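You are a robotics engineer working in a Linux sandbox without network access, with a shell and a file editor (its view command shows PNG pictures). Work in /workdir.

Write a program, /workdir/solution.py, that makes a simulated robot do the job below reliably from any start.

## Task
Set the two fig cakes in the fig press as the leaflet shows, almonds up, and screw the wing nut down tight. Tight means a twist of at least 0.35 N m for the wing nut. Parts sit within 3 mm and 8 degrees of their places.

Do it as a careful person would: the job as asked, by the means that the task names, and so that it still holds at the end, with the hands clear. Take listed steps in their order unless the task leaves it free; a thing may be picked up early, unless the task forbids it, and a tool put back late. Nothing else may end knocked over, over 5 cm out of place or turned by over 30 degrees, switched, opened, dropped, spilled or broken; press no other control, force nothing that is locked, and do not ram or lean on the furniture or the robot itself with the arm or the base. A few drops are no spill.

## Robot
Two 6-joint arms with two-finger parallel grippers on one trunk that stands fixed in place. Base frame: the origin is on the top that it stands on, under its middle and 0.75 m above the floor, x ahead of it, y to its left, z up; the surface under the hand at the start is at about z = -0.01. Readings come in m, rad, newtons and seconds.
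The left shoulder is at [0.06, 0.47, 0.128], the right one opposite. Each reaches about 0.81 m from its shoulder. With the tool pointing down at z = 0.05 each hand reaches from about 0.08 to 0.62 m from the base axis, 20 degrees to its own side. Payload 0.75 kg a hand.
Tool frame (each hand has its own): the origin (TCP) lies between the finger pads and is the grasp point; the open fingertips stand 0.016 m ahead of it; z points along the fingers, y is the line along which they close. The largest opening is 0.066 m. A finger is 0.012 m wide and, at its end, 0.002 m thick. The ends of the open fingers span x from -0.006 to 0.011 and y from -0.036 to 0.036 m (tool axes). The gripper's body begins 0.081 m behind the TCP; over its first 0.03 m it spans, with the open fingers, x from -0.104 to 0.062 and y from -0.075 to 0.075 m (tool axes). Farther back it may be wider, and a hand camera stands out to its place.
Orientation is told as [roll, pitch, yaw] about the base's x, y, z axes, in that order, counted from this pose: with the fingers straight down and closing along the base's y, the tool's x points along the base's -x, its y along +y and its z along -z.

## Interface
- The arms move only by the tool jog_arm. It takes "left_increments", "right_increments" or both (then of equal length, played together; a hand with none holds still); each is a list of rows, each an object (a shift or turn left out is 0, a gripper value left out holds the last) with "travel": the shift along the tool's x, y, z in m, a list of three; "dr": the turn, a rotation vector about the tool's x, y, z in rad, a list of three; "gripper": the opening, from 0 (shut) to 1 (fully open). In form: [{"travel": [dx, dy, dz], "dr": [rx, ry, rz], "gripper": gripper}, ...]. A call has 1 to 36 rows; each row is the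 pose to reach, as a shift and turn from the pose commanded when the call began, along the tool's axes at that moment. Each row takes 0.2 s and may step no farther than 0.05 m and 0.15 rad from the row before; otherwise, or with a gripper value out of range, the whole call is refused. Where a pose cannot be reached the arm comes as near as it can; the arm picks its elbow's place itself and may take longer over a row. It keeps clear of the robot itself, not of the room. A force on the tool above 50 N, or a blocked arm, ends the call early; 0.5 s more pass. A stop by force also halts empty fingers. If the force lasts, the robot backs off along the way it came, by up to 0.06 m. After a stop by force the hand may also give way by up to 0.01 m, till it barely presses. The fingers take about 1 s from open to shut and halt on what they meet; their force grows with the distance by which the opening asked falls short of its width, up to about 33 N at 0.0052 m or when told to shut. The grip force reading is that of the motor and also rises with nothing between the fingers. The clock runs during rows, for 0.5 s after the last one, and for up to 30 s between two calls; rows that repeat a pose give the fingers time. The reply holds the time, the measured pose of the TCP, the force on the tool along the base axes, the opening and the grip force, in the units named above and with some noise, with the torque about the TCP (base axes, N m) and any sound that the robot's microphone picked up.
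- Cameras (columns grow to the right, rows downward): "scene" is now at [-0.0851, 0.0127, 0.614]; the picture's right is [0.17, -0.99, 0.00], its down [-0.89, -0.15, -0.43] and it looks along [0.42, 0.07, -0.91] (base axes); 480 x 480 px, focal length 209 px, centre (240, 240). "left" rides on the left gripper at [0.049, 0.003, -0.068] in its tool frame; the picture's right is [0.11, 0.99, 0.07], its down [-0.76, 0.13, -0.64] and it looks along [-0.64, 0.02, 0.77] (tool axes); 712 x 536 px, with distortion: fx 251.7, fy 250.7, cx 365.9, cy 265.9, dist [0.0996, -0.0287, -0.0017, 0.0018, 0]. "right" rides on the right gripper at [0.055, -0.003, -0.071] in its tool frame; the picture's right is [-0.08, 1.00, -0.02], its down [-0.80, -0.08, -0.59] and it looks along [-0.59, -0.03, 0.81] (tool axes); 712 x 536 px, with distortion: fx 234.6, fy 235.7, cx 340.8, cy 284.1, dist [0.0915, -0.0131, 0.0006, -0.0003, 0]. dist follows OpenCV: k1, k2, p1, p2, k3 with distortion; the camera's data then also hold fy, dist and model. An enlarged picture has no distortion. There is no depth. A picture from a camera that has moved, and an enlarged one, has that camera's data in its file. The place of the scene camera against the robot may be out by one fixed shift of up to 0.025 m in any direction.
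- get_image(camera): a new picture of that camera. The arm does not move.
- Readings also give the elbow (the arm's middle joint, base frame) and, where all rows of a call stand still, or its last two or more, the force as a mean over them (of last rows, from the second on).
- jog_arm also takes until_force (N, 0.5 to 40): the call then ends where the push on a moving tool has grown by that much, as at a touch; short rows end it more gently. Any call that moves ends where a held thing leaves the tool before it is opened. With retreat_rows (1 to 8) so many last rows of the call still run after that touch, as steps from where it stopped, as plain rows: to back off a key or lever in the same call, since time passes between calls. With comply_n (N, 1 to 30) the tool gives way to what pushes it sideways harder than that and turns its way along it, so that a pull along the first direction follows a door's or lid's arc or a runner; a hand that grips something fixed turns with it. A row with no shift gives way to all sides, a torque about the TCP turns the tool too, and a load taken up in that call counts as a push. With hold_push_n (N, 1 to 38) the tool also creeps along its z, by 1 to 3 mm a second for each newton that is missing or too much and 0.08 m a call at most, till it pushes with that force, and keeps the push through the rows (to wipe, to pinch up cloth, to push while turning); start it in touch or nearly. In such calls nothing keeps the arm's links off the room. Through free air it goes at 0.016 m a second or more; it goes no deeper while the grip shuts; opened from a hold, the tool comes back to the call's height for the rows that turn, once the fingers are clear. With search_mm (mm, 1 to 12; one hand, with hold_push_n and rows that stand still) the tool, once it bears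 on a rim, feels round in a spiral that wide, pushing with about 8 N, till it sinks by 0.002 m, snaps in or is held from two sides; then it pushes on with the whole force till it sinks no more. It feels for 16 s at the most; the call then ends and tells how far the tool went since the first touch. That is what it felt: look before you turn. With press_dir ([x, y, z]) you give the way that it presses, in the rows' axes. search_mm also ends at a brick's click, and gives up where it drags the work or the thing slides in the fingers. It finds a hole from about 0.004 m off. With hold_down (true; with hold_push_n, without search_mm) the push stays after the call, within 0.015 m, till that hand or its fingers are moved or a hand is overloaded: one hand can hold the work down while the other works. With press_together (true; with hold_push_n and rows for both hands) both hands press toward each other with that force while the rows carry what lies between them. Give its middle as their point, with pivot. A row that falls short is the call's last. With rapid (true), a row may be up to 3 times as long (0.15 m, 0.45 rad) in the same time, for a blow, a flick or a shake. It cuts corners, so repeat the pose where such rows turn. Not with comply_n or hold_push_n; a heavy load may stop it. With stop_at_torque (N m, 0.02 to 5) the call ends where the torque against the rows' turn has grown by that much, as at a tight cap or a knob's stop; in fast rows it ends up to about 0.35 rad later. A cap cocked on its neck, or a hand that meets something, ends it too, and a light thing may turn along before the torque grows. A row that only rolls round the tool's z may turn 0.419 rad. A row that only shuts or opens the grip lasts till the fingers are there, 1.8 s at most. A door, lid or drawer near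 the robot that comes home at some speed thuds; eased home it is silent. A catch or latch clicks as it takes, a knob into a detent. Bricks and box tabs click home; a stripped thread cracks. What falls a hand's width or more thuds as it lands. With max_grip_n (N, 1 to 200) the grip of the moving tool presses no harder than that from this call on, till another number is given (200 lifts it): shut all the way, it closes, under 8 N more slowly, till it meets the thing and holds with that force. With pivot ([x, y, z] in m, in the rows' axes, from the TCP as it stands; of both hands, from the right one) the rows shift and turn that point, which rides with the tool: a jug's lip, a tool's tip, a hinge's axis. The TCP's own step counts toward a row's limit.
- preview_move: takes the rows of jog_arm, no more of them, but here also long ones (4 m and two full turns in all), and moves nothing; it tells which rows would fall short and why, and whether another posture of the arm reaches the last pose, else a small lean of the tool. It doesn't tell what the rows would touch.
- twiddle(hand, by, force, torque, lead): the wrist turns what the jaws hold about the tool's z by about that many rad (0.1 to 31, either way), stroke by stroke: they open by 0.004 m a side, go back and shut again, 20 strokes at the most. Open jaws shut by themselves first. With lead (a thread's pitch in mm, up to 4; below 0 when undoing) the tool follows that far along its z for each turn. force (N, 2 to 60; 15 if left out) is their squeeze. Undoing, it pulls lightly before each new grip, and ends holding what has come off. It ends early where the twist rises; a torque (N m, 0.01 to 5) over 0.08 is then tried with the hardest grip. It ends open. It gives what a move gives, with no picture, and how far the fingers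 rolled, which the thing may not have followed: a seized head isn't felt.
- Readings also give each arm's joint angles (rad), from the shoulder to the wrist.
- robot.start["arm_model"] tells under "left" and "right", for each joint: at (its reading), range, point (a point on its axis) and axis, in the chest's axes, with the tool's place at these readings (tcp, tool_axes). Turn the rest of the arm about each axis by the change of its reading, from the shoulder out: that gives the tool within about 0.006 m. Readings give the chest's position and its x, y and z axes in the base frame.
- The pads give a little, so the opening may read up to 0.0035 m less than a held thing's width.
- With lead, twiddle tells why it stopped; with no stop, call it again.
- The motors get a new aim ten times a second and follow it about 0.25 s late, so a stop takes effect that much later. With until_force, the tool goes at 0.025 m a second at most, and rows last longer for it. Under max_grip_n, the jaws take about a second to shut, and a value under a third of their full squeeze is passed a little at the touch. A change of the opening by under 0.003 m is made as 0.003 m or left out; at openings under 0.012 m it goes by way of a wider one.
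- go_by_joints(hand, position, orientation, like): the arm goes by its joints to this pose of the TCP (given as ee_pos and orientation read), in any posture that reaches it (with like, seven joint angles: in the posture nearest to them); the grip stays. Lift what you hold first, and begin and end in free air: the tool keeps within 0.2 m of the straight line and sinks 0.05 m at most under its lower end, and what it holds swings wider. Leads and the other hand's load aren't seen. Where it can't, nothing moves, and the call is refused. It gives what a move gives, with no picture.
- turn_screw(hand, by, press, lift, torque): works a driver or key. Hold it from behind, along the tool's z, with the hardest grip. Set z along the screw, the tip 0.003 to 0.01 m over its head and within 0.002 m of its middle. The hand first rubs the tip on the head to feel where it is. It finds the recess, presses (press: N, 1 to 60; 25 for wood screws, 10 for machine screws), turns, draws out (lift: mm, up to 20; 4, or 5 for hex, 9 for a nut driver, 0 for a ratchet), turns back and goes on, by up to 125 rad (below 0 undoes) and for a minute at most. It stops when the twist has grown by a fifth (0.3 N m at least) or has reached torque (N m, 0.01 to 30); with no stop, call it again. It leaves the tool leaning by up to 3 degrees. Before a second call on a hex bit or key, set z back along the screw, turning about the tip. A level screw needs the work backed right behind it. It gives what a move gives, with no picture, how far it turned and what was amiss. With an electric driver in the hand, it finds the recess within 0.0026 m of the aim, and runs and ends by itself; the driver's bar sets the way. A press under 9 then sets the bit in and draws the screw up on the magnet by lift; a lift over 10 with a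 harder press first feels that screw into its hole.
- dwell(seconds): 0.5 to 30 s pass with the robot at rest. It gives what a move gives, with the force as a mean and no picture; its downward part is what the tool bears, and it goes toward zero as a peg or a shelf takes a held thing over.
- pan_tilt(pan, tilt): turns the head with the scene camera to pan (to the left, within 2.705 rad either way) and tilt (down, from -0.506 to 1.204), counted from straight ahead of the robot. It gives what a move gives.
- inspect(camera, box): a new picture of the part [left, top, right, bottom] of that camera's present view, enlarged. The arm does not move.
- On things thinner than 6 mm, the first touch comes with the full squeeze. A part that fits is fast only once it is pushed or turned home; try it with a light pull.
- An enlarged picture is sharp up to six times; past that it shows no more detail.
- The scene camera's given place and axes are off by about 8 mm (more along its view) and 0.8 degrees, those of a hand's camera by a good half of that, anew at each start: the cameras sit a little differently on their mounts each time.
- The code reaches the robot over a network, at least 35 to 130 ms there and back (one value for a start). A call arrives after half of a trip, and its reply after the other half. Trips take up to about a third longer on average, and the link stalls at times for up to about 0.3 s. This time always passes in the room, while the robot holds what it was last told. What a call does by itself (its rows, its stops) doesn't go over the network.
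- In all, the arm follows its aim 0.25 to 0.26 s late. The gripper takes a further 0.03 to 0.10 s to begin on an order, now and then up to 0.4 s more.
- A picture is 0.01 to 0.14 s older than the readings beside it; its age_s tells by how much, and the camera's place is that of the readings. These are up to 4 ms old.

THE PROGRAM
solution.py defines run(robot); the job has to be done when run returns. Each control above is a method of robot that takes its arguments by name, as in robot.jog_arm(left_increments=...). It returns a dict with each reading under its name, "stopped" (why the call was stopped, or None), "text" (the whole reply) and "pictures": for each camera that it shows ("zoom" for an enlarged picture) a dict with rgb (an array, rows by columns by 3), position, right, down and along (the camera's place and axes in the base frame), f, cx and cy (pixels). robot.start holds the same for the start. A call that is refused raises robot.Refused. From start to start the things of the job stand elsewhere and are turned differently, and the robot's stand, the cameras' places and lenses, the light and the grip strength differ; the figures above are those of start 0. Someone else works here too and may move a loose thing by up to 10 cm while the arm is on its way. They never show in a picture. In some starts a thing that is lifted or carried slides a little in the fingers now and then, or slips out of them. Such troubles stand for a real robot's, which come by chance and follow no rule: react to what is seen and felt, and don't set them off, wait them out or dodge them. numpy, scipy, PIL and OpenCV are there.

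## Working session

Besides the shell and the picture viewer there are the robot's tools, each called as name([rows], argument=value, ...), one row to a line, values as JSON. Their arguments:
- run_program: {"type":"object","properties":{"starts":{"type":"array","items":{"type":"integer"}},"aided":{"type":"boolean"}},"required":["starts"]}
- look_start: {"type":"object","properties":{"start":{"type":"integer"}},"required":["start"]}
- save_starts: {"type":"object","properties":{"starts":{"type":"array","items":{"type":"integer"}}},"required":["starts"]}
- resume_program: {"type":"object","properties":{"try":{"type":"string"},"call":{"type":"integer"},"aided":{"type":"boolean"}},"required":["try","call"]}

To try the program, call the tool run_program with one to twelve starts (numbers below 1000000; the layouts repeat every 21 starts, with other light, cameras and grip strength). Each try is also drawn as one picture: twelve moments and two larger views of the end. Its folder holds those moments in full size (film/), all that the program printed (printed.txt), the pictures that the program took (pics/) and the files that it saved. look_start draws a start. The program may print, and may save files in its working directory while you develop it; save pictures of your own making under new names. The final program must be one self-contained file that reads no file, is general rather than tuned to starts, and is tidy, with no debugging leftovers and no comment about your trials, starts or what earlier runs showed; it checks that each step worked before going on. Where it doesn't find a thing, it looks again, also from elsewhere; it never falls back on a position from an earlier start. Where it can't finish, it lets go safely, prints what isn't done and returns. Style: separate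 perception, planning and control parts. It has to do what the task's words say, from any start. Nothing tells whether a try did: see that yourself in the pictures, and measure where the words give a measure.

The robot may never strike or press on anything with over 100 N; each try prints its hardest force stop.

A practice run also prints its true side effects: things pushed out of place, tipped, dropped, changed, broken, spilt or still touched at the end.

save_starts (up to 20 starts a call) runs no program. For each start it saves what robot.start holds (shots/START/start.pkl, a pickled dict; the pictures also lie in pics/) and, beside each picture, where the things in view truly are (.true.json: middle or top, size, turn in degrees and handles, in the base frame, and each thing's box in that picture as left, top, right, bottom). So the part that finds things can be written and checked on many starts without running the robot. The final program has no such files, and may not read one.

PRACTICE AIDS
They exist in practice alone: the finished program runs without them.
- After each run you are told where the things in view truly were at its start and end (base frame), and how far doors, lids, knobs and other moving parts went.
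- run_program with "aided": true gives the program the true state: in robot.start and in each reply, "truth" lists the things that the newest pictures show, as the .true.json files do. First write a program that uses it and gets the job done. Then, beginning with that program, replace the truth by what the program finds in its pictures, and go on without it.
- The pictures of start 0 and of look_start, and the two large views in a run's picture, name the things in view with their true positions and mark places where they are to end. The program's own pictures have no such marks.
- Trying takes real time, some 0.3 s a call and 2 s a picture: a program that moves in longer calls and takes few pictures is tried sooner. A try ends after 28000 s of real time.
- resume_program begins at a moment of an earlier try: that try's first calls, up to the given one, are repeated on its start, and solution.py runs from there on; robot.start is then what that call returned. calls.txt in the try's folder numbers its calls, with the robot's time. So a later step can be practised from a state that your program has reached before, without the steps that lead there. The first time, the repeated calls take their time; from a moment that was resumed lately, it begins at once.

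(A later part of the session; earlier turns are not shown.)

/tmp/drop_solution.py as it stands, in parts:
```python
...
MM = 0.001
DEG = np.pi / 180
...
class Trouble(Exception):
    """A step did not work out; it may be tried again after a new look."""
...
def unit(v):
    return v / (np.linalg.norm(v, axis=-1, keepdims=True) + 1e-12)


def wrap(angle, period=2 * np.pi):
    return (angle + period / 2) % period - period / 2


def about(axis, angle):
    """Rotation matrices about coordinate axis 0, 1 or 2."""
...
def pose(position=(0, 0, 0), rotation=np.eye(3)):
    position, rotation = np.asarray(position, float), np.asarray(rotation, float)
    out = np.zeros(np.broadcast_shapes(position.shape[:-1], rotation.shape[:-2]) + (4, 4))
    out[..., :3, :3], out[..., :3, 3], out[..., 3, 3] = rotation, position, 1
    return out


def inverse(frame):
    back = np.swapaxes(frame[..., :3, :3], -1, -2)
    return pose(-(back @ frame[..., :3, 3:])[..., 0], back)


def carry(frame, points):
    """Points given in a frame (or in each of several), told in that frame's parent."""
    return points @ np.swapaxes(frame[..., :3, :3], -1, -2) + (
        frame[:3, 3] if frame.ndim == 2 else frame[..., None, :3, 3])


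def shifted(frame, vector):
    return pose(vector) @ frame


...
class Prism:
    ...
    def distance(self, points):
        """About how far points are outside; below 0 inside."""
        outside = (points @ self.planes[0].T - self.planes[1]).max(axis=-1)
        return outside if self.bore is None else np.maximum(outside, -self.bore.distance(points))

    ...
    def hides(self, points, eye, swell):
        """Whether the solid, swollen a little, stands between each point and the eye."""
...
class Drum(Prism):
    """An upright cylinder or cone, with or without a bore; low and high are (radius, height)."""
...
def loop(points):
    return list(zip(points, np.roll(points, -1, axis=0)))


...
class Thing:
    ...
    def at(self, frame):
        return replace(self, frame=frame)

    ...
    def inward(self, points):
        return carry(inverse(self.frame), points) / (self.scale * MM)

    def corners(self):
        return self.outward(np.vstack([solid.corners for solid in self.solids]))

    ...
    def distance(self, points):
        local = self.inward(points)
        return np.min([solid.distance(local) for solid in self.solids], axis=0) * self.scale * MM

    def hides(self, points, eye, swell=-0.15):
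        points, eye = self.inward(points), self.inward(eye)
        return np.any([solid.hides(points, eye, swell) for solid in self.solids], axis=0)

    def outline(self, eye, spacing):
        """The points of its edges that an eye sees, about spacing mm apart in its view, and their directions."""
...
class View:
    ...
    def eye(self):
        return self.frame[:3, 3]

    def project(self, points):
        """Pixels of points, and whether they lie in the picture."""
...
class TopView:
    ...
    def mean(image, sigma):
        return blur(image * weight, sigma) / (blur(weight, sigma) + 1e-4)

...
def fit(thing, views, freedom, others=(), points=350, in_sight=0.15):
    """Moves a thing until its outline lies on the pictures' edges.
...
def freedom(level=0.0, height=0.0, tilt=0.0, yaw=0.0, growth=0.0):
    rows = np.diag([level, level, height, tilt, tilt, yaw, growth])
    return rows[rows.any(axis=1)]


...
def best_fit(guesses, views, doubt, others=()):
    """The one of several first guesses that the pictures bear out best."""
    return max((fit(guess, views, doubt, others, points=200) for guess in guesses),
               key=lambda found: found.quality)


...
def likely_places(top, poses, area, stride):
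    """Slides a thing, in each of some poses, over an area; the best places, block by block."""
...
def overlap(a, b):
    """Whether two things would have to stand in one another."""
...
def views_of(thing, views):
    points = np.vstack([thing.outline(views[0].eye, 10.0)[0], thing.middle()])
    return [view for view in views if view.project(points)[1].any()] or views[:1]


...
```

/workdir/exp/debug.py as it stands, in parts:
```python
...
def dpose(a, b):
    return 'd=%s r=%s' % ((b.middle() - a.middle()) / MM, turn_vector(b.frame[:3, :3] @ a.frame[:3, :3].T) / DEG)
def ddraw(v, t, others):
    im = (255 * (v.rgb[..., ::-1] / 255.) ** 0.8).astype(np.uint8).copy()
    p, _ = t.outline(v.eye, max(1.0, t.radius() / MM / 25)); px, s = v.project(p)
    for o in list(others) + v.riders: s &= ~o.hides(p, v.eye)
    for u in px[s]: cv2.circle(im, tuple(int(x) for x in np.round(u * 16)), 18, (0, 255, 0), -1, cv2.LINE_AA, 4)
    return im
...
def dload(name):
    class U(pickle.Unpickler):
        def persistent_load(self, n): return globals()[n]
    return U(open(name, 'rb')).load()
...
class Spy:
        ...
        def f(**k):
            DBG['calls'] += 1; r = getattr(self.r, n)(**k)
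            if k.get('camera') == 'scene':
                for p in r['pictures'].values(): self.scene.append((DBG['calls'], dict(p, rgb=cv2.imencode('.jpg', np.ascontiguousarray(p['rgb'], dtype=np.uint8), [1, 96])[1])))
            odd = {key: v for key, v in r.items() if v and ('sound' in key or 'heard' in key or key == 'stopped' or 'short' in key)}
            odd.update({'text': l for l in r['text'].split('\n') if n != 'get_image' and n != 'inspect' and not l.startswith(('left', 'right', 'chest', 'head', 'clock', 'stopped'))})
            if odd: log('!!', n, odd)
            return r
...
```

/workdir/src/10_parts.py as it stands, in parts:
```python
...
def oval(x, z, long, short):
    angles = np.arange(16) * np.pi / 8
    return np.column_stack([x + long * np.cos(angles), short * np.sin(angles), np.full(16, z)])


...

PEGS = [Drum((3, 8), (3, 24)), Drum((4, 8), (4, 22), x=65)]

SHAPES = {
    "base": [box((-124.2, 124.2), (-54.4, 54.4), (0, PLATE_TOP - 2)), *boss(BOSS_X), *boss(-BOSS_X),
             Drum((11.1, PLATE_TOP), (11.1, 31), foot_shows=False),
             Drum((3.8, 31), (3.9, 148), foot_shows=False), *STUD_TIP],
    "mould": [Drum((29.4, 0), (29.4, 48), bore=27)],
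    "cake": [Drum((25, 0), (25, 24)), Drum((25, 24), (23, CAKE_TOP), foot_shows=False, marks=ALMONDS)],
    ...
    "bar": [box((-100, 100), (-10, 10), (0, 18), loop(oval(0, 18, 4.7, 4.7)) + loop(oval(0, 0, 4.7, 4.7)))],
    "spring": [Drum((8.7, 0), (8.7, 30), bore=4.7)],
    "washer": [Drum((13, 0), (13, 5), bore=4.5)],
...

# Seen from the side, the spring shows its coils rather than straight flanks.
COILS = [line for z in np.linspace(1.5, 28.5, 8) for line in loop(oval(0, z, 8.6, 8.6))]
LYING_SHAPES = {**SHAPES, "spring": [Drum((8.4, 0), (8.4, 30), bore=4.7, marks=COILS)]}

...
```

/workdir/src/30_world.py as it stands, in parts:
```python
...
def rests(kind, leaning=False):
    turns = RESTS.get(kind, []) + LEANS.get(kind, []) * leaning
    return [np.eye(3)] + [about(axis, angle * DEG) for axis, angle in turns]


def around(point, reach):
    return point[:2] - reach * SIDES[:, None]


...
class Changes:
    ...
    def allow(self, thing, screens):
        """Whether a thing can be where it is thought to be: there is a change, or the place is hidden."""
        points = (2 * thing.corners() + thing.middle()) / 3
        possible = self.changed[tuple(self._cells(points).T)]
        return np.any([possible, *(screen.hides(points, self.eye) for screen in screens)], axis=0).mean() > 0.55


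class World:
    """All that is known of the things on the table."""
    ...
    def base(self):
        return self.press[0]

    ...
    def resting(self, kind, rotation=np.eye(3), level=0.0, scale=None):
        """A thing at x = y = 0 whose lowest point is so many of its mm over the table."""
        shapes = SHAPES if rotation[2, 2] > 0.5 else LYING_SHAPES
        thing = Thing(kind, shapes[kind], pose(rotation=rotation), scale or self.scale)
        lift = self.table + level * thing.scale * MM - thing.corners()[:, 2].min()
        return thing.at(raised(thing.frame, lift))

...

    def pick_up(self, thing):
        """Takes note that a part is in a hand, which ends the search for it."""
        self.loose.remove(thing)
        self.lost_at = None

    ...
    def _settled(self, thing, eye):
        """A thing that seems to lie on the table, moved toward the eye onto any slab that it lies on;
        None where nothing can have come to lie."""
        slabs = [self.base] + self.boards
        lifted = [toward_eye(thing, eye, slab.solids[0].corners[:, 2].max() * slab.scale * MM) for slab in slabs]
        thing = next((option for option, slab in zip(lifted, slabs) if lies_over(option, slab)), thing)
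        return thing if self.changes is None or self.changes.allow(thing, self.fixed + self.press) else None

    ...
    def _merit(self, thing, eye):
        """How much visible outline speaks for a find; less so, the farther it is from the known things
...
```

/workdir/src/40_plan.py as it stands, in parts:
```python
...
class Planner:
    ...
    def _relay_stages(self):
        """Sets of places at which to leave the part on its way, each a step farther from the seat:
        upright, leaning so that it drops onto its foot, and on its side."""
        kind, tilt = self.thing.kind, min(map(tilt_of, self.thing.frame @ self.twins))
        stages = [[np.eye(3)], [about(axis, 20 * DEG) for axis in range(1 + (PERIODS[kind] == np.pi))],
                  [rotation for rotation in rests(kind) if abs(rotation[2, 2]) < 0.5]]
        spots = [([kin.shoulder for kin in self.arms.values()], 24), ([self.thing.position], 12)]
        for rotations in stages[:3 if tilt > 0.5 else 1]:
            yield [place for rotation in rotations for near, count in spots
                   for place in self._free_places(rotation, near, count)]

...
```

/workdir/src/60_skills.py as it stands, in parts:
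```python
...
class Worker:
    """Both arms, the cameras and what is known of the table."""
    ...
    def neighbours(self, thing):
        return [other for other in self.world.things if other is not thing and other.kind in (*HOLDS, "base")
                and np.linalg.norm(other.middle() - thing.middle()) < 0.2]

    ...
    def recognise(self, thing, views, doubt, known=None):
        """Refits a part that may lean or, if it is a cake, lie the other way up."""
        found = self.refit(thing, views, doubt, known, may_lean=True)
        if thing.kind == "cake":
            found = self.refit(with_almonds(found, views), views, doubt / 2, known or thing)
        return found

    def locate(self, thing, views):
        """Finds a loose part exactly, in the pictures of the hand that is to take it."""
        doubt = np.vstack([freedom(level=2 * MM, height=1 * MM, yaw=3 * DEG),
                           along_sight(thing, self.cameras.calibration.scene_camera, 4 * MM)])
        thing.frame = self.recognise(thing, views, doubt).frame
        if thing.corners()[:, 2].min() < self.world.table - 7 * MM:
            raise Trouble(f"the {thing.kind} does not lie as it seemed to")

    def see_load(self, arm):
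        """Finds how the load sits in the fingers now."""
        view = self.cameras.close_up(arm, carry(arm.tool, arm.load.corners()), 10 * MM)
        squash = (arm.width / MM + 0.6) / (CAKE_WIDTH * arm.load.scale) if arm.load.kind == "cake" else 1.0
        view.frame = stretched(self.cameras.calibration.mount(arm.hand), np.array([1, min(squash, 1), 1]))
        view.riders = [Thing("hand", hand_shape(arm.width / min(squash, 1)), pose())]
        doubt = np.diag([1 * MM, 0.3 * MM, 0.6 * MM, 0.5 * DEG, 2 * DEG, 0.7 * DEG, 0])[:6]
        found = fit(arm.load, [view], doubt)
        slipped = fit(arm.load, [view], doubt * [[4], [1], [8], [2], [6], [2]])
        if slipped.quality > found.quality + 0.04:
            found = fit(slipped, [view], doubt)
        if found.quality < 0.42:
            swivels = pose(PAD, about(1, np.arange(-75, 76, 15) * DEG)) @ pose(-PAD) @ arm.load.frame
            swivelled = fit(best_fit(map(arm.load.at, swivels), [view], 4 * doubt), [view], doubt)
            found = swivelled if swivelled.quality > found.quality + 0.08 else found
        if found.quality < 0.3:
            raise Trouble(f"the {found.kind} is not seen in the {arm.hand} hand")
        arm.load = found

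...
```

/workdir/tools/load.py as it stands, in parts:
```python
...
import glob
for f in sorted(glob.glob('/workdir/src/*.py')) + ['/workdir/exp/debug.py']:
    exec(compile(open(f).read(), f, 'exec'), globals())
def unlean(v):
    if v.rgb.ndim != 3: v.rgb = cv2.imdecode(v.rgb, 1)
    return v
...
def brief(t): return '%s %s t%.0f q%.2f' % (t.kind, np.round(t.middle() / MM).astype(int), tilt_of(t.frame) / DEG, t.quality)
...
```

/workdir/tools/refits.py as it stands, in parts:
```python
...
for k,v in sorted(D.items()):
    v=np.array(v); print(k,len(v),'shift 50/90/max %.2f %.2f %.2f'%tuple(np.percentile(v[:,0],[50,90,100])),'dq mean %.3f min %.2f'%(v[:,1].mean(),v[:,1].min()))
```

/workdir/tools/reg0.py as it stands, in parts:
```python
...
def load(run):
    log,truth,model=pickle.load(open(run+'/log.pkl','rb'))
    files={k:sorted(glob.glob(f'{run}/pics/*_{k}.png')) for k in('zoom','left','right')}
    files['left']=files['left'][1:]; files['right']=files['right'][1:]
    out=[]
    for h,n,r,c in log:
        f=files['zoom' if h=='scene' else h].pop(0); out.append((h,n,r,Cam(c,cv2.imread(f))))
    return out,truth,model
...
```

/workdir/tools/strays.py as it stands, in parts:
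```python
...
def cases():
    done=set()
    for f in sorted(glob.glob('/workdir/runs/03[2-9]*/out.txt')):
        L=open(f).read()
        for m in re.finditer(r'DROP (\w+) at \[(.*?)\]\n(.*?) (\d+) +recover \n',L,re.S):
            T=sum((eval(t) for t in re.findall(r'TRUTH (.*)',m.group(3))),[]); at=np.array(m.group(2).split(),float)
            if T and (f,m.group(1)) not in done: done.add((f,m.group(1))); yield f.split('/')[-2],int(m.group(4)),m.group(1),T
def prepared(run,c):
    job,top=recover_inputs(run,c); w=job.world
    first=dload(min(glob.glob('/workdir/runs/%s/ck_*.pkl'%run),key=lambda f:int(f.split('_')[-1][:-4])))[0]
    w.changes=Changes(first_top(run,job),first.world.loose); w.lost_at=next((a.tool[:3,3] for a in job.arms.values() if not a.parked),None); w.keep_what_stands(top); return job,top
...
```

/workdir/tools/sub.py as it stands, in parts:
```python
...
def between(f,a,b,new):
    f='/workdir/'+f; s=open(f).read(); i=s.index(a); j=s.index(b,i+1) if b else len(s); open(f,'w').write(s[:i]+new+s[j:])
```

View /tmp/ls.png

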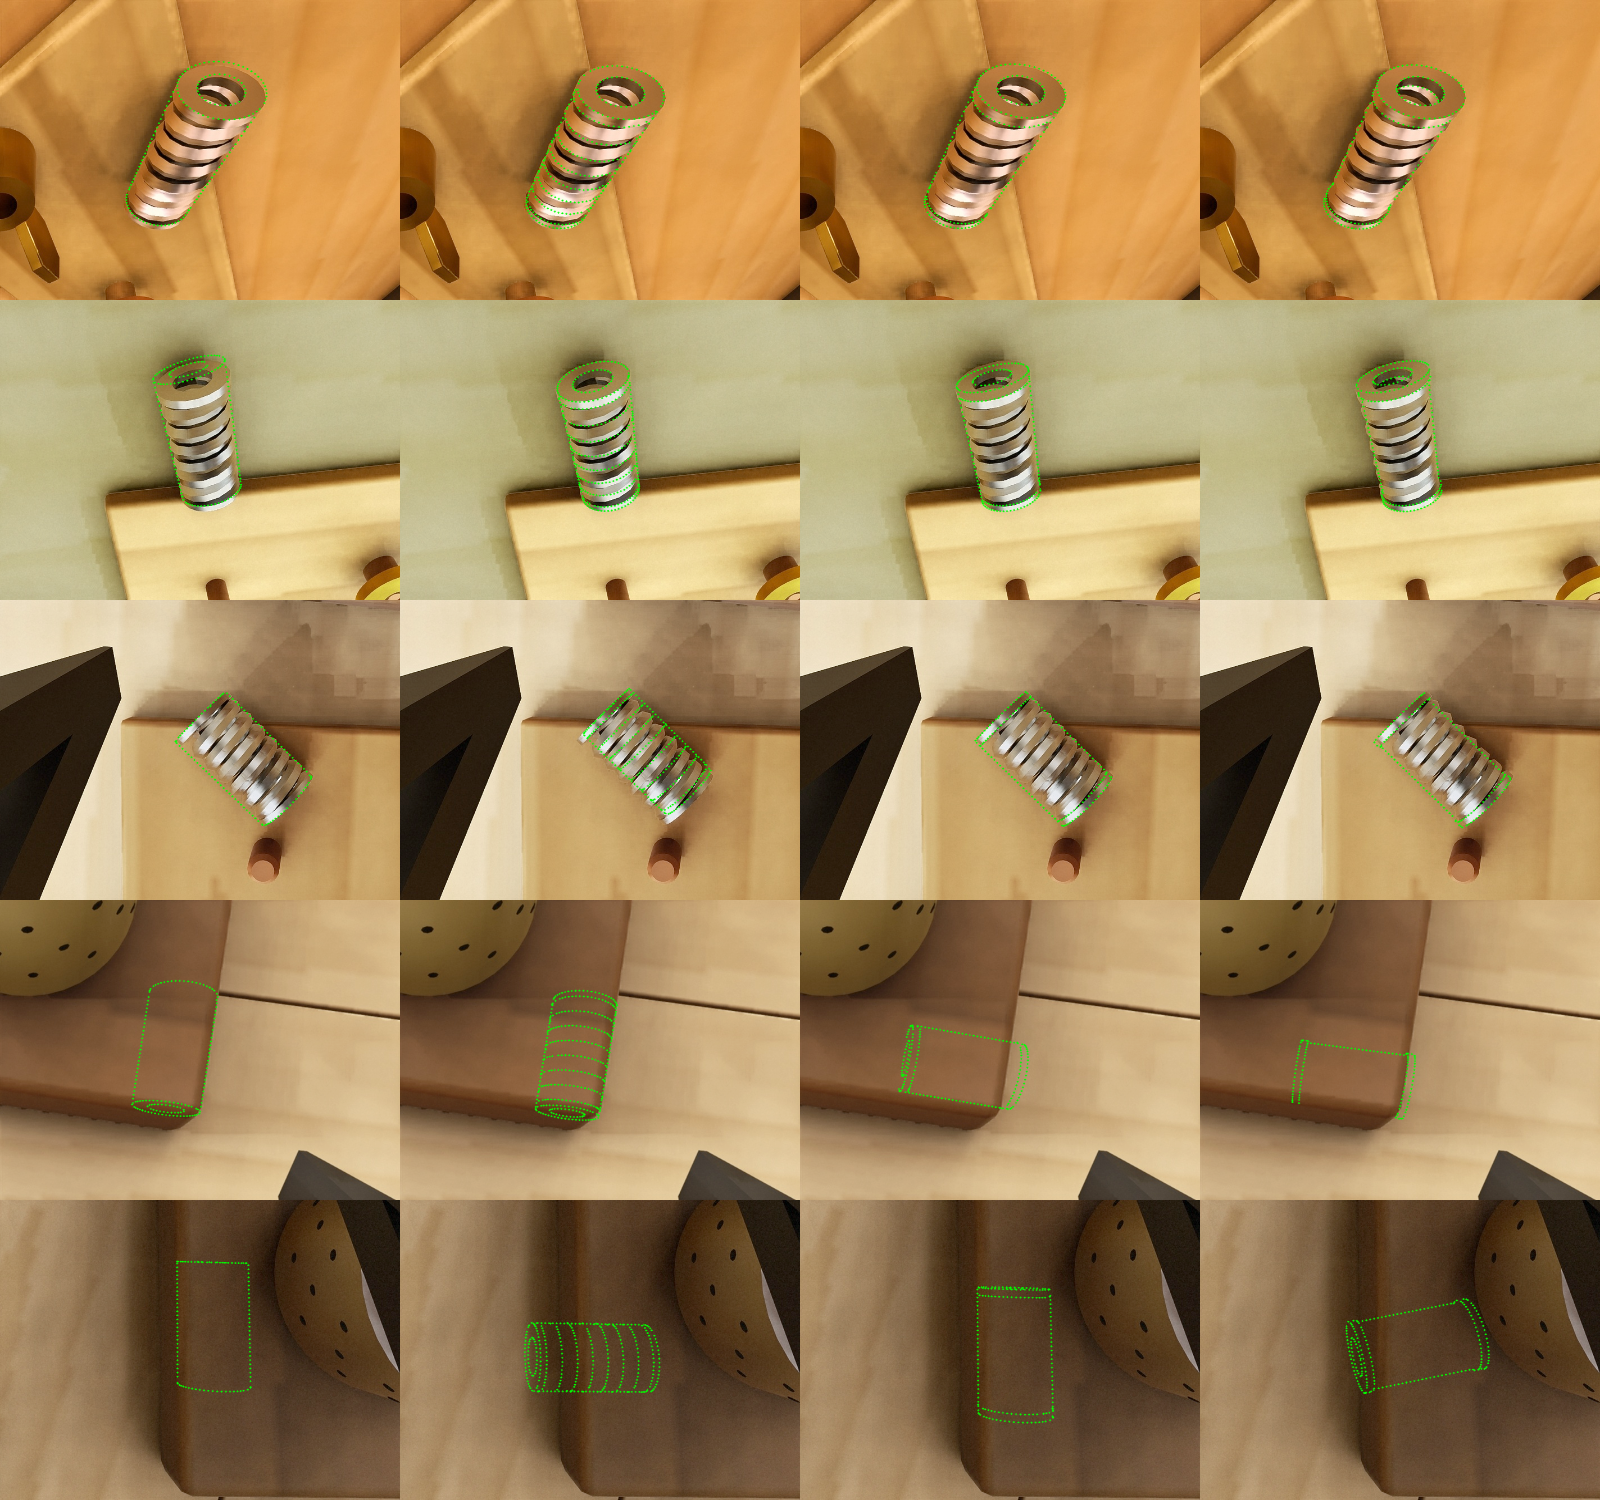

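```bash
cd /workdir && export OMP_NUM_THREADS=1 && cat tools/sub.py && python3 - <<'E'
import re
def sub(f,a,b):
    p='/workdir/src/'+f; s=open(p).read(); assert s.count(a)==1,(f,a,s.count(a)); open(p,'w').write(s.replace(a,b))
sub('10_parts.py','''PEGS = [Drum''','''END_RINGS, COILS = [[line for z in heights for line in loop(oval(0, z, radius, radius))]
                    for radius, heights in ((8.9, (1.8, 28.2)), (8.6, np.linspace(1.5, 28.5, 8)))]
PEGS = [Drum''')
sub('10_parts.py',''']

END_RINGS''',''']
END_RINGS''')
sub('10_parts.py','''    "spring": [Drum((8.7, 0), (8.7, 30), bore=4.7)],''','''    "spring": [Drum((8.7, 0), (8.7, 30), bore=4.7, marks=END_RINGS)],''')
sub('10_parts.py','''# Seen from the side, the spring shows its coils rather than straight flanks.
COILS = [line for z in np.linspace(1.5, 28.5, 8) for line in loop(oval(0, z, 8.6, 8.6))]
''','''# From afar, a spring on its side is known by its coils rather than by its outline.
''')
sub('30_world.py','''def around(point, reach):''','''def on_its_side(rotation):
    return abs(rotation[2, 2]) < 0.5


def headings(thing):
    """A part on its side: as it seems to lie and as it may rest, under all turns about its middle."""
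    middle = thing.middle()
    own = carry(inverse(thing.frame), middle)
    return [thing.at(pose(middle, about(2, yaw * DEG) @ rotation) @ pose(-own))
            for rotation in (thing.frame[:3, :3], *filter(on_its_side, rests(thing.kind)))
            for yaw in range(0, 360, 20)]


def around(point, reach):''')
sub('40_plan.py','''[rotation for rotation in rests(kind) if abs(rotation[2, 2]) < 0.5]]''','''list(filter(on_its_side, rests(kind)))]''')
sub('60_skills.py','''        thing.frame = self.recognise(thing, views, doubt).frame
''','''        thing.solids, guess = SHAPES[thing.kind], thing
        if on_its_side(thing.frame):
            wide = np.vstack([1.5 * doubt, freedom(tilt=6 * DEG, yaw=6 * DEG)])
            guess = best_fit(headings(thing), views, wide, self.neighbours(thing))
        thing.frame = self.recognise(guess, views, doubt, thing).frame
''')
E
cat > /tmp/ly3.py <<'E'
exec(open('/workdir/tools/load.py').read())
import types
for run,n,thing,views,fr,others,out in dload('/tmp/lying_fits.pkl')[int(sys.argv[1])::2]:
    if not on_its_side(thing.frame): continue
    views=[unlean(v) for v in views]; w=Worker.__new__(Worker); w.neighbours=lambda t: others
    cam=pose(thing.middle()-unit(fr[-1,:3])*0.7); w.cameras=types.SimpleNamespace(calibration=types.SimpleNamespace(scene_camera=cam))
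    w.world=dload(glob.glob('/workdir/runs/%s/ck_*.pkl'%run)[0])[0].world if run>'031' else World(-1)
    t0=time.time(); Q=[]; r0=w.recognise
    def r1(*a): f=r0(*a); Q.append(f.quality); return f
    w.recognise=r1
    try: w.locate(thing,views); thing.quality=Q[-1]; res='OK '+brief(thing)+' '+dpose(out,thing)
    except Trouble as e: res='no'
    print(run[2:],n,brief(out),'=>',res,'%.0fs'%(time.time()-t0),flush=True)
E
(python3 /tmp/ly3.py 0 > /tmp/s0.txt 2>&1 & python3 /tmp/ly3.py 1 > /tmp/s1.txt 2>&1; wait); sort /tmp/s0.txt /tmp/s1.txt | grep -v "q0.[012].* => no"; echo; cat /tmp/s0.txt /tmp/s1.txt | grep -c "=> no"
```

```text
def sub(f,a,b,n=1):
    f=f if f.startswith('/') else '/workdir/'+f
    s=open(f).read(); assert s.count(a)>=1,(f,a); open(f,'w').write(s.replace(a,b) if n==0 else s.replace(a,b,n))
def between(f,a,b,new):
    f='/workdir/'+f; s=open(f).read(); i=s.index(a); j=s.index(b,i+1) if b else len(s); open(f,'w').write(s[:i]+new+s[j:])
0_start16 48 cake [ 214 -107   18] t90 q0.48 => OK cake [ 214 -106   18] t90 q0.54 d=[ 0.   0.1 -0. ] r=[ 19.8 164.7  -0.6] 5s
2_start63 53 follower [166 133  14] t101 q0.56 => OK follower [166 133  14] t101 q0.59 d=[0. 0. 0.] r=[ 0.  -0.2  0.1] 7s
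2_start64 76 follower [391 135  14] t110 q0.41 => OK follower [392 135  13] t112 q0.48 d=[ 0.7  0.2 -0.5] r=[-2.1  1.  -0.4] 7s
2_start64 78 follower [391 135  13] t110 q0.35 => OK follower [392 135  13] t112 q0.48 d=[ 0.7  0.1 -0.5] r=[-2.2  0.9 -0.8] 7s
2_start67 5 mould [325  51  25] t90 q0.70 => OK mould [325  51  25] t90 q0.69 d=[ 0.  0. -0.] r=[ 0.1  0.1 -0. ] 4s
2_start67 68 follower [363 127  17] t110 q0.37 => OK follower [363 127  17] t112 q0.47 d=[-0.6  0.2 -0.1] r=[ 0.8  1.6 -0.3] 6s
2_start67 71 follower [363 127  17] t110 q0.41 => OK follower [363 128  17] t112 q0.50 d=[-0.5  0.2 -0.1] r=[ 0.5  1.7 -0. ] 6s
2_start70 113 nut [258 214   6] t95 q0.46 => OK nut [258 214   5] t97 q0.53 d=[ 0.  -0.1 -0.4] r=[ 1.7 -1.3 -0.3] 4s
2_start70 117 nut [258 214   5] t95 q0.48 => OK nut [258 214   4] t97 q0.51 d=[ 0.  -0.4 -0.6] r=[ 0.9 -1.7 -0. ] 4s
2_start73 38 cake [ 74 192  20] t90 q0.42 => OK cake [ 74 192  20] t89 q0.48 d=[ 0.  -0.1 -0.1] r=[-68.9 136.2   0.8] 5s
3_start107 123 nut [161  29  -3] t99 q0.41 => OK nut [160  29  -2] t95 q0.50 d=[-0.2 -0.1  0.5] r=[3.2 4.7 0.6] 4s
4_start67 129 spring [205 -59  27] t87 q0.17 => OK spring [226 -60  15] t97 q0.36 d=[ 21.   -0.7 -11.8] r=[  -0.3   15.3 -161.3] 4s
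4_start67 132 spring [284  73  10] t87 q0.14 => OK spring [256  78  17] t94 q0.42 d=[-27.9   5.5   7.3] r=[  -3.9    7.5 -100.5] 4s
4_start67 63 follower [400 186  17] t109 q0.35 => OK follower [401 186  17] t112 q0.47 d=[ 0.8 -0.2 -0.4] r=[2.8 1.8 0.2] 6s
4_start67 72 follower [397 162  16] t110 q0.46 => OK follower [397 162  16] t110 q0.46 d=[ 0.   0.1 -0.1] r=[ 0.   0.4 -0.1] 6s
4_start79 38 cake [ 65 107  19] t90 q0.51 => OK cake [ 65 107  19] t90 q0.55 d=[-0.  0. -0.] r=[-21.6  56.4   0.4] 4s
4_start79 74 cake [ 229 -291   19] t90 q0.49 => OK cake [ 229 -291   19] t89 q0.52 d=[ 0.  -0.1 -0.1] r=[-44.   53.8   0.5] 4s
4_start85 84 spring [283 340   7] t94 q0.41 => OK spring [283 341   7] t90 q0.48 d=[0.4 0.2 0.6] r=[ -0.3   5.8 178.3] 4s
4_start90 97 spring [141 -84   0] t105 q0.33 => OK spring [143 -84   1] t90 q0.66 d=[ 2.3 -0.1  1.5] r=[  22.2    5.6 -174.2] 4s
4_start98 109 spring [262 220  24] t91 q0.32 => no 4s
4_start98 113 spring [262 220  23] t91 q0.33 => OK spring [266 216   2] t95 q0.75 d=[  4.6  -3.9 -21. ] r=[ -3.4  -2.8 -89.9] 4s
4_start98 126 spring [170 -48  -1] t90 q0.16 => OK spring [174 -49   9] t90 q0.47 d=[ 4.4 -0.8 10.1] r=[   0.2   -0.7 -135.3] 4s

45
```

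```bash
cd /workdir && export OMP_NUM_THREADS=1 && cat > /tmp/ly4.py <<'E'
exec(open('/workdir/tools/load.py').read())
R={1:[],2:[]}
for d in sorted(glob.glob('/workdir/runs/03[13]*/fits.pkl')):
    fits,_=dload(d)
    for n,thing,views,fr,others,out in fits:
        if thing.kind=='spring' and out.quality>0.33:
            views=[unlean(v) for v in views]; a=fit(thing,views,fr,others); b=fit(replace(thing,solids=SHAPES['spring']),views,fr,others)
            e=np.linalg.norm(a.middle()-b.middle())/MM; t=np.linalg.norm(a.frame[:3,2]-b.frame[:3,2])/DEG
            R[len(views)].append((a.quality,b.quality,e,t))
            if e>0.8 or t>1.5 or b.quality<0.36: print(d.split('/')[-2],n,len(views),'%.2f %.2f'%(a.quality,b.quality),dpose(a,b),'in hand' if np.linalg.norm(a.middle())<.05 else '')
np.set_printoptions(precision=2)
for k,v in R.items(): print(k,len(v),'mean',np.mean(v,0),'min',np.min(v,0),'max',np.max(v,0))
E
python3 /tmp/ly4.py; cat tools/survey.py | head -30
```

```text
031_start34 87 1 0.81 0.52 d=[-5.7  0.3  5.5] r=[-0.5 -4.9  0.4] in hand
031_start48 89 1 0.81 0.82 d=[ 0.9 -0.  -0.8] r=[ 0.1  1.5 -0.1] in hand
031_start49 81 1 0.80 0.62 d=[-2.2  0.3  1.7] r=[-0.8 -3.7  0.1] in hand
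031_start55 83 2 0.59 0.58 d=[0.  0.1 1. ] r=[ 1.2 -0.2  1. ] 
031_start55 85 1 0.81 0.80 d=[ 0.9 -0.1 -0.7] r=[ 0.1  1.4 -0.1] in hand
031_start55 86 1 0.80 0.80 d=[ 0.9 -0.1 -0.8] r=[ 0.1  1.4 -0.2] in hand
031_start9 99 1 0.79 0.77 d=[ 0.8 -0.1 -0.7] r=[0.1 1.5 0.2] in hand
031_start9 101 1 0.79 0.78 d=[ 0.8 -0.1 -0.7] r=[0.1 1.5 0. ] in hand
031_start9 102 1 0.78 0.77 d=[ 0.8 -0.1 -0.8] r=[0.1 1.5 0.1] in hand
033_start107 99 1 0.79 0.78 d=[ 0.8 -0.2 -0.7] r=[ 0.4  1.4 -0.1] in hand
033_start107 100 1 0.78 0.77 d=[ 0.9 -0.1 -0.9] r=[ 0.1  1.4 -0.1] in hand
033_start110 80 1 0.79 0.80 d=[ 0.9  0.1 -0.8] r=[ 0.   1.5 -0. ] in hand
033_start113 94 1 0.76 0.59 d=[-3.4  0.2  3. ] r=[-1.  -4.3 -0. ] in hand
033_start117 86 1 0.76 0.79 d=[ 1.1  0.1 -1.2] r=[-0.2  1.6  0. ] in hand
033_start124 104 1 0.74 0.77 d=[ 1.3  0.2 -1.4] r=[-0.1  1.7 -0.1] in hand
033_start20 89 1 0.68 0.72 d=[ 1.1 -0.  -1.2] r=[0.  1.5 0. ] in hand
1 90 mean [0.8  0.76 0.44 0.49] min [0.58 0.52 0.   0.  ] max [0.89 0.82 7.91 4.9 ]
2 35 mean [0.68 0.67 0.11 0.21] min [0.55 0.57 0.01 0.  ] max [0.76 0.74 1.01 1.33]
exec(open('/workdir/tools/load.py').read())
sys.path.insert(0,'/workdir/tools'); from past import truth, wrong
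W=pickle.load(open('/workdir/runs/wholes.pkl','rb')); part,of=map(int,sys.argv[1:3])
for run in list(W)[part::of] if len(sys.argv)==3 else sys.argv[3:]:
    p,cam,table,F,s=W[run]; n=int(run.split('start')[1]); scene=fits_of(run)[1]
    k=next((i for i in range(1,len(scene)) if scene[i][0]>scene[i-1][0]+1),len(scene))
    t=time.time(); whole,*tiles=[View(p,cam) for _,p in scene[:k]]; w=World(table); top=TopView(tiles,table)
    w.find_bystanders(whole); w.find_base(top); w.survey(top)
    print(run,wrong(n,[(t.kind,t.middle()/MM,t.quality) for t in w.things]),w.missing(),len(w.things),'%.0fs'%(time.time()-t),flush=True)
```

```bash
cd /workdir && export OMP_NUM_THREADS=1 && cp src_bak_035/10_parts.py src/10_parts.py && python3 - <<'E'
exec(open('/workdir/tools/sub.py').read())
sub('src/10_parts.py','# Seen from the side, the spring shows its coils rather than straight flanks.','# From afar, a spring on its side is known by its coils rather than by its outline.')
between('src/60_skills.py','        thing.solids, guess = SHAPES','        if thing.corners()[:, 2].min() < self.world.table - 7','''        thing.solids, guess = SHAPES[thing.kind], thing
        if on_its_side(thing.frame):
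            wide = np.vstack([1.5 * doubt, freedom(tilt=4 * DEG, yaw=6 * DEG)])
            guess, doubt = best_fit(headings(thing), views, wide, self.neighbours(thing)), wide / 5
        thing.frame = self.recognise(guess, views, doubt, thing).frame
''')
E
(python3 /tmp/ly3.py 0 > /tmp/s0.txt 2>&1 & python3 /tmp/ly3.py 1 > /tmp/s1.txt 2>&1; wait); sort /tmp/s0.txt /tmp/s1.txt | grep -v "q0.[012].* => no"; echo; cat /tmp/s0.txt /tmp/s1.txt | grep -c "=> no"
```

```text
0_start16 48 cake [ 214 -107   18] t90 q0.48 => OK cake [ 214 -106   18] t90 q0.51 d=[ 0.1  0.4 -0.1] r=[ 20.  165.   -0.7] 4s
2_start63 53 follower [166 133  14] t101 q0.56 => OK follower [166 133  14] t101 q0.59 d=[0. 0. 0.] r=[ 0.1 -0.2  0. ] 6s
2_start64 76 follower [391 135  14] t110 q0.41 => OK follower [392 135  13] t112 q0.49 d=[ 0.7  0.1 -0.4] r=[-2.2  0.9 -0.4] 7s
2_start64 78 follower [391 135  13] t110 q0.35 => OK follower [392 135  13] t112 q0.47 d=[ 0.7  0.1 -0.5] r=[-2.2  0.9 -0.8] 7s
2_start67 5 mould [325  51  25] t90 q0.70 => OK mould [325  51  25] t90 q0.69 d=[ 0.  0. -0.] r=[ 0.1  0.1 -0. ] 4s
2_start67 68 follower [363 127  17] t110 q0.37 => OK follower [363 127  17] t112 q0.48 d=[-0.5  0.2 -0.1] r=[ 0.8  1.5 -0.3] 6s
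2_start67 71 follower [363 127  17] t110 q0.41 => OK follower [363 128  17] t112 q0.50 d=[-0.5  0.2 -0.1] r=[ 0.6  1.7 -0.1] 5s
2_start70 113 nut [258 214   6] t95 q0.46 => OK nut [258 214   5] t97 q0.53 d=[ 0.  -0.1 -0.4] r=[ 1.7 -1.3 -0.3] 4s
2_start70 117 nut [258 214   5] t95 q0.48 => OK nut [258 214   4] t97 q0.50 d=[ 0.  -0.4 -0.6] r=[ 0.8 -1.6 -0.1] 4s
2_start73 38 cake [ 74 192  20] t90 q0.42 => OK cake [ 74 192  20] t89 q0.44 d=[-0.1 -0.8 -0.4] r=[-67.9 136.4   0.6] 4s
3_start107 123 nut [161  29  -3] t99 q0.41 => OK nut [160  29  -2] t95 q0.50 d=[-0.2 -0.1  0.5] r=[3.3 4.7 0.6] 4s
4_start67 123 spring [ 141 -168    3] t80 q0.22 => OK spring [ 141 -166    2] t81 q0.34 d=[ 0.1  1.7 -1.3] r=[  -0.2   -2.5 -176.7] 4s
4_start67 135 spring [192  26  28] t90 q0.15 => OK spring [201  23  16] t99 q0.54 d=[  8.9  -2.5 -12. ] r=[  9.1  -0.6 -19.9] 4s
4_start67 138 spring [190  26  30] t90 q0.18 => OK spring [199  22  17] t91 q0.45 d=[  8.6  -3.7 -12.9] r=[  0.    1.7 160.7] 4s
4_start67 63 follower [400 186  17] t109 q0.35 => OK follower [401 186  17] t112 q0.48 d=[ 0.8 -0.2 -0.4] r=[2.7 1.9 0.2] 6s
4_start67 72 follower [397 162  16] t110 q0.46 => OK follower [397 162  16] t110 q0.46 d=[ 0.1  0.1 -0.1] r=[0.1 0.3 0. ] 6s
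4_start79 38 cake [ 65 107  19] t90 q0.51 => OK cake [ 65 107  19] t90 q0.54 d=[-0.1  0.3 -0.1] r=[-22.5  57.   -0.1] 4s
4_start79 74 cake [ 229 -291   19] t90 q0.49 => OK cake [ 229 -291   19] t90 q0.50 d=[ 0.2 -0.3 -0.1] r=[-44.3  53.5   0.1] 4s
4_start85 84 spring [283 340   7] t94 q0.41 => OK spring [283 341   7] t90 q0.47 d=[0.4 0.2 0.7] r=[ 3.1 -1.4 -1.4] 4s
4_start90 97 spring [141 -84   0] t105 q0.33 => OK spring [143 -84   1] t90 q0.64 d=[ 2.3 -0.1  1.4] r=[  22.8    5.4 -174.2] 4s
4_start98 109 spring [262 220  24] t91 q0.32 => OK spring [262 220  24] t91 q0.34 d=[-0.2 -0.   0.3] r=[   0.8   -1.5 -179.3] 4s
4_start98 113 spring [262 220  23] t91 q0.33 => OK spring [261 222  16] t89 q0.35 d=[-0.3  1.6 -7.3] r=[0.2 2.2 0.3] 4s
4_start98 126 spring [170 -48  -1] t90 q0.16 => OK spring [174 -48   9] t91 q0.45 d=[ 4.3 -0.7 10. ] r=[  -0.4    1.  -135.1] 4s

43
```

```bash
cd /workdir && export OMP_NUM_THREADS=1 && python3 - <<'E'
exec(open('/workdir/tools/sub.py').read())
between('src/60_skills.py','        thing.solids, guess = SHAPES','    def see_load','''        thing.solids, guess, least_quality = SHAPES[thing.kind], thing, 0.0
        if on_its_side(thing.frame):
            wide = np.vstack([1.5 * doubt, freedom(tilt=4 * DEG, yaw=6 * DEG)])
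            guess = best_fit(headings(thing), views, wide, self.neighbours(thing))
            doubt, least_quality = wide / 5, 0.38
        found = self.recognise(guess, views, doubt, thing)
        if found.quality < least_quality or self.world.buried(found):
            raise Trouble(f"the {thing.kind} does not lie as it seemed to")
        thing.frame = found.frame

''')
sub('src/30_world.py','''    def pick_up(self, thing):''','''    def buried(self, thing):
        """Whether a part would have to be sunk into the table, a board or the base."""
        return thing.corners()[:, 2].min() < self.table - 7 * MM or any(
            slab.solids[0].distance(slab.inward(thing.middle())) < -2 for slab in (self.base, *self.boards))

    def pick_up(self, thing):''')
sub('/tmp/ly3.py',"if run>'031' else World(-1)","")
E
(python3 /tmp/ly3.py 0 > /tmp/s0.txt 2>&1 & python3 /tmp/ly3.py 1 > /tmp/s1.txt 2>&1; wait); sort /tmp/s0.txt /tmp/s1.txt | grep -v "q0.[012].* => no" | cut -c1-110; echo; cat /tmp/s0.txt /tmp/s1.txt | grep -c "=> no"; grep -n -B3 -A3 "Setback" runs/035_start217/printed.txt; head -5 runs/035_start217/calls.txt
```

```text
                                                                                       ^^^^^^^^^^^
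                                        ~~~~~~~~~~~~~~~~~^^^^^^^
         ~~~~~~~~^^^^^^^^^^^^^
    if found.quality < least_quality or self.world.buried(found):
    slab.solids[0].distance(slab.inward(thing.middle())) < -2 for slab in (self.base, *self.boards))
    try: w.locate(thing,views); thing.quality=Q[-1]; res='OK '+brief(thing)+' '+dpose(out,thing)
  File "/tmp/ly3.py", line 11, in <module>
  File "/workdir/src/30_world.py", line 184, in buried
  File "/workdir/src/60_skills.py", line 117, in locate
2_start63 53 follower [166 133  14] t101 q0.56 => OK follower [166 133  14] t101 q0.59 d=[0. 0. 0.] r=[ 0.1 -0
2_start64 78 follower [391 135  13] t110 q0.35 => OK follower [392 135  13] t112 q0.47 d=[ 0.7  0.1 -0.5] r=[-
2_start67 5 mould [325  51  25] t90 q0.70 => OK mould [325  51  25] t90 q0.69 d=[ 0.  0. -0.] r=[ 0.1  0.1 -0.
2_start67 71 follower [363 127  17] t110 q0.41 => OK follower [363 128  17] t112 q0.50 d=[-0.5  0.2 -0.1] r=[ 
2_start70 113 nut [258 214   6] t95 q0.46 => OK nut [258 214   5] t97 q0.53 d=[ 0.  -0.1 -0.4] r=[ 1.7 -1.3 -0
2_start70 117 nut [258 214   5] t95 q0.48 => OK nut [258 214   4] t97 q0.50 d=[ 0.  -0.4 -0.6] r=[ 0.8 -1.6 -0
3_start107 123 nut [161  29  -3] t99 q0.41 => OK nut [160  29  -2] t95 q0.50 d=[-0.2 -0.1  0.5] r=[3.3 4.7 0.6
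4_start67 72 follower [397 162  16] t110 q0.46 => OK follower [397 162  16] t110 q0.46 d=[ 0.1  0.1 -0.1] r=[0
4_start79 38 cake [ 65 107  19] t90 q0.51 => OK cake [ 65 107  19] t90 q0.54 d=[-0.1  0.3 -0.1] r=[-22.5  57. 
4_start90 97 spring [141 -84   0] t105 q0.33 => OK spring [143 -84   1] t90 q0.64 d=[ 2.3 -0.1  1.4] r=[  22.8
4_start98 109 spring [262 220  24] t91 q0.32 => no 5s
AttributeError: 'World' object has no attribute 'boards'
Traceback (most recent call last):

24
1:Setback: there is no clear way for the arm.
2-Done: the press is assembled and its nut is tight.
1 1.4 s jog_arm
2 2.8 s go_by_joints
3 5.6 s jog_arm
4 7.7 s go_by_joints
5 7.8 s get_image
```

```bash
cd /workdir && export OMP_NUM_THREADS=1 && (timeout 560 python3 tools/strays.py 0 2 spring > /tmp/s0.txt 2>&1 & timeout 560 python3 tools/strays.py 1 2 spring > /tmp/s1.txt 2>&1; wait); cat /tmp/s0.txt /tmp/s1.txt | cut -c1-300
```

```text
70 684 spring ['spring [301 178  12] t1 q0.61 ax31 err 3 true t0'] 9s 
82 712 spring ['spring [351 -94  -1] t89 q0.29 ax-61 err 4 true t90'] 9s 
70 673 spring ['spring [302 177  12] t1 q0.61 ax72 err 3 true t0'] 9s 
85 674 spring ['spring [283 340   8] t92 q0.41 ax-113 err 8 true t90'] 9s 
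98 730 spring ['spring [261 227  24] t91 q0.42 ax176 err 289 true t90'] 8s ['spring [222 134  32] t3 q0.26 m0.1', 'spring [184 -24  -1] t88 q0.21 m0.1', 'spring [261 227  24] t91 q0.42 m0.1']
75 686 spring ['spring [204  92  34] t1 q0.63 ax-49 err 8 true t0'] 8s 
67 896 spring ['spring [262 184   5] t94 q0.39 ax71 err 4 true t90'] 11s 
82 759 spring ['spring [374   7   6] t8 q0.38 ax-1 err 140 true t0'] 8s ['spring [375   7   6] t8 q0.38 m0.6', 'spring [374   7   6] t8 q0.37 m0.6', 'spring [376   7  -2] t86 q0.31 m0.4']
90 756 spring ['spring [141 -84   3] t83 q0.39 ax-166 err 3 true t90'] 9s 
```

```bash
cd /workdir && export OMP_NUM_THREADS=1 && sed -i "s/if not on_its_side(thing.frame): continue/if not on_its_side(thing.frame) or run<'032': continue/" /tmp/ly3.py && (python3 /tmp/ly3.py 0 2>&1 | grep -v "q0.[012].* => no" | cut -c1-110) & cd /workdir && export OMP_NUM_THREADS=1 && cat > /tmp/ly5.py <<'E'
__name__='x'
exec(open('/workdir/tools/strays.py').read())
ims=[]; keep=[]
for run,c,kind,T in cases():
    if kind!='spring' or T[0][2]<45: continue
    job,top=prepared(run,c); w=job.world; p=np.array(T[0][0])
    m=w.resting('spring',about(2,T[0][1]*DEG)@about(0,np.pi/2)); t=m.at(shifted(m.frame,p-m.middle()))
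    vs=views_of(t,top.views); f=fit(t,vs,np.vstack([freedom(level=3*MM,yaw=3*DEG)]),w.things,points=200,in_sight=.6)
    print(run,c,'true',p/MM,brief(f),'allowed',w.changes.allow(f,w.fixed+w.press),'merit %.2f'%w._merit(f,top.eye),'lost',w.lost_at/MM,'table %.1f'%(w.table/MM))
    v=max(vs,key=lambda v:v.project(f.corners())[1].mean()); u=v.project(f.middle())[0]
    a,b=[cv2.resize(cv2.getRectSubPix(np.ascontiguousarray(i),(150,150),tuple(map(float,u))),(300,300),interpolation=cv2.INTER_CUBIC) for i in (v.rgb[...,::-1],ddraw(v,f,w.things))]
    ims.append(np.vstack([a,b]))
cv2.imwrite('/tmp/ls.png',np.hstack(ims))
E
python3 /tmp/ly5.py; wait
```

```text
032_start82 712 true [355. -92.  -1.] spring [354 -92  -1] t90 q0.37 allowed True merit 1.09 lost [270.6 -44.4 155.4] table -9.8
034_start67 896 true [266. 185.   4.] spring [263 184   4] t90 q0.36 allowed True merit 1.48 lost [243.9 168.8 156.2] table -4.1
034_start85 674 true [275. 340.   7.] spring [283 341   7] t90 q0.40 allowed True merit 1.82 lost [318.3 339.7  95.3] table -8.5
034_start90 756 true [143. -84.   1.] spring [141 -85   1] t90 q0.37 allowed True merit 1.32 lost [185.3 -63.5 120.7] table -7.4
034_start98 730 true [173. -47.   8.] spring [174 -48   8] t90 q0.33 allowed True merit 1.29 lost [189.7 -65.7  65.5] table -8.4
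2_start64 76 follower [391 135  14] t110 q0.41 => OK follower [392 135  13] t112 q0.49 d=[ 0.7  0.1 -0.4] r=[-
2_start67 68 follower [363 127  17] t110 q0.37 => OK follower [363 127  17] t112 q0.48 d=[-0.5  0.2 -0.1] r=[ 
2_start73 38 cake [ 74 192  20] t90 q0.42 => OK cake [ 74 192  20] t89 q0.44 d=[-0.1 -0.8 -0.4] r=[-67.9 136.4
4_start67 63 follower [400 186  17] t109 q0.35 => OK follower [401 186  17] t112 q0.48 d=[ 0.8 -0.2 -0.4] r=[2
4_start79 74 cake [ 229 -291   19] t90 q0.49 => OK cake [ 229 -291   19] t90 q0.50 d=[ 0.2 -0.3 -0.1] r=[-44.3
4_start85 84 spring [283 340   7] t94 q0.41 => OK spring [283 341   7] t90 q0.47 d=[0.4 0.2 0.7] r=[ 3.1 -1.4 
4_start98 113 spring [262 220  23] t91 q0.33 => no 4s
4_start98 126 spring [170 -48  -1] t90 q0.16 => OK spring [174 -48   9] t91 q0.45 d=[ 4.3 -0.7 10. ] r=[  -0.4
```

View /tmp/ls.png

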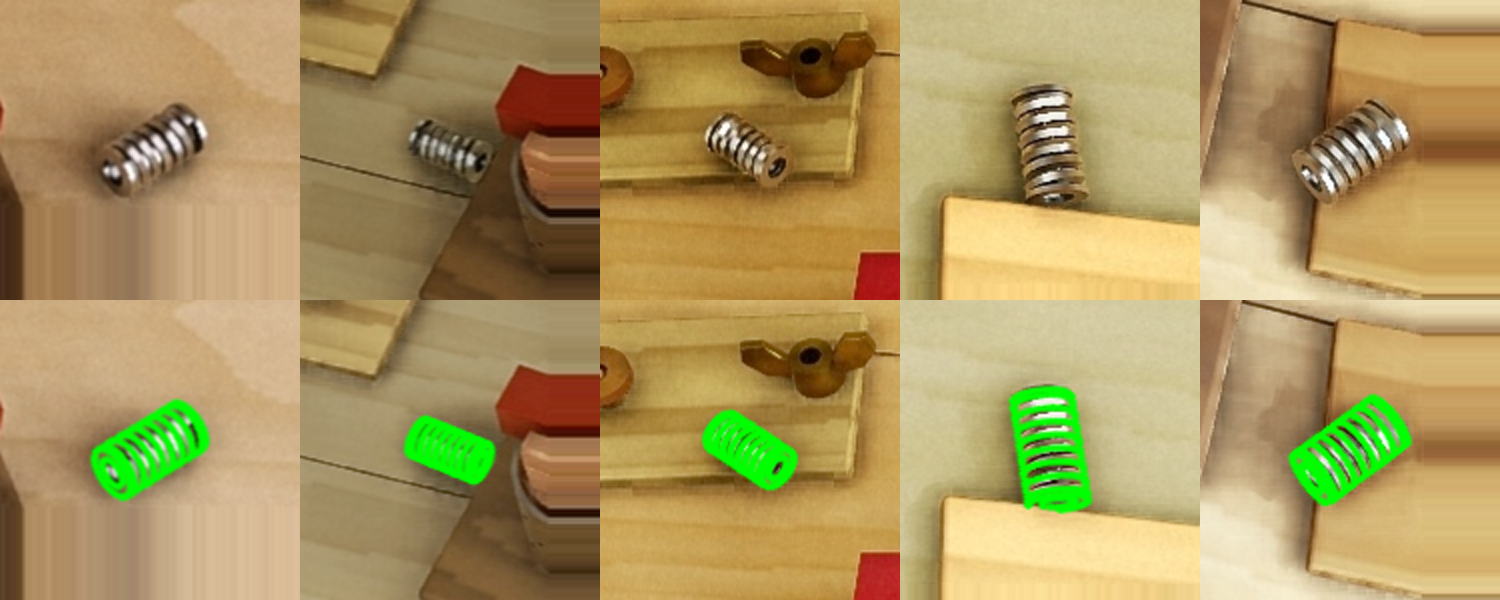

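```bash
cd /workdir && export OMP_NUM_THREADS=1 && cat > /tmp/ly6.py <<'E'
__name__='x'
exec(open('/workdir/tools/strays.py').read())
for run,c,kind,T in cases():
    if kind!='spring' or T[0][2]<45: continue
    job,top=prepared(run,c); w=job.world; p=np.array(T[0][0]); print(run,c,p/MM,'axis',wrap((T[0][1]-90)*DEG,np.pi)/DEG)
    for name,S in (('coils',LYING_SHAPES['spring']),):
        m=replace(w.resting('spring',about(0,np.pi/2)),solids=S)
        poses=[m.at(f) for f in pose(rotation=about(2,np.arange(0,180,7.5)*DEG))@m.frame]; seen=top.eye[None]; out=[]
        for g in likely_places(top,poses,around(w.lost_at,.09),1.5*MM):
            if np.linalg.norm(seen-g.middle(),axis=1).min()<8.6*MM: continue
            seen=np.vstack([seen,g.middle()]); s=w._settled(g,top.eye)
            if s and not any(overlap(s,o) or o.hides(s.corners(),top.eye).mean()>.6 for o in w.things): out.append('%s ax%.0f s%.2f'%(np.round((s.middle()-p)/MM).astype(int),wrap(np.arctan2(s.frame[1,2],s.frame[0,2]),np.pi)/DEG,g.quality))
            elif np.linalg.norm(g.middle()-p)<.02: out.append('REJ %s %s'%(np.round((g.middle()-p)/MM).astype(int),s and [o.kind for o in w.things if overlap(s,o) or o.hides(s.corners(),top.eye).mean()>.6]))
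        print('  ',name,out[:6])
E
python3 /tmp/ly6.py
```

```text
032_start82 712 [355. -92.  -1.] axis -48.000000000000014
   coils ['[-2  0  0] ax-52 s0.20', '[-8 58 26] ax15 s0.17', '[-90   0   0] ax-90 s0.16', '[-109    4    0] ax-82 s0.15', '[-45  48  26] ax22 s0.15', '[ 1 -9  0] ax-75 s0.14']
034_start67 896 [266. 185.   4.] axis 71.00000000000001
   coils ['[-3 -1  0] ax68 s0.19', '[-27 -25  26] ax-82 s0.17', '[  25 -116    0] ax-82 s0.16', '[ 4 -6  0] ax-68 s0.16', '[-36 -29  26] ax-68 s0.15', '[-14  -8   0] ax-8 s0.14']
034_start85 674 [275. 340.   7.] axis 67.99999999999999
   coils ['[9 1 1] ax68 s0.20', '[12  9  1] ax60 s0.19', '[-1 29  1] ax-75 s0.17', '[ 3 18  1] ax-68 s0.15', '[ 16 -32   1] ax15 s0.14', '[  5 -14   1] ax75 s0.13']
034_start90 756 [143. -84.   1.] axis 13.999999999999995
   coils ['[ 0 -1  0] ax15 s0.18', '[114  60  26] ax82 s0.15', 'REJ [14  0  0] None', '[-11   4   0] ax82 s0.14', '[-10  -5   0] ax-82 s0.14', '[ 4 11  0] ax-75 s0.13']
034_start98 730 [173. -47.   8.] axis -42.00000000000001
   coils ['[46 62 17] ax82 s0.18', '[74 69 17] ax0 s0.16', '[ 9 24 -8] ax-90 s0.15', '[ 7 -5  0] ax-45 s0.14', '[15 -2  0] ax-82 s0.14', '[19 35 -8] ax68 s0.11']
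```

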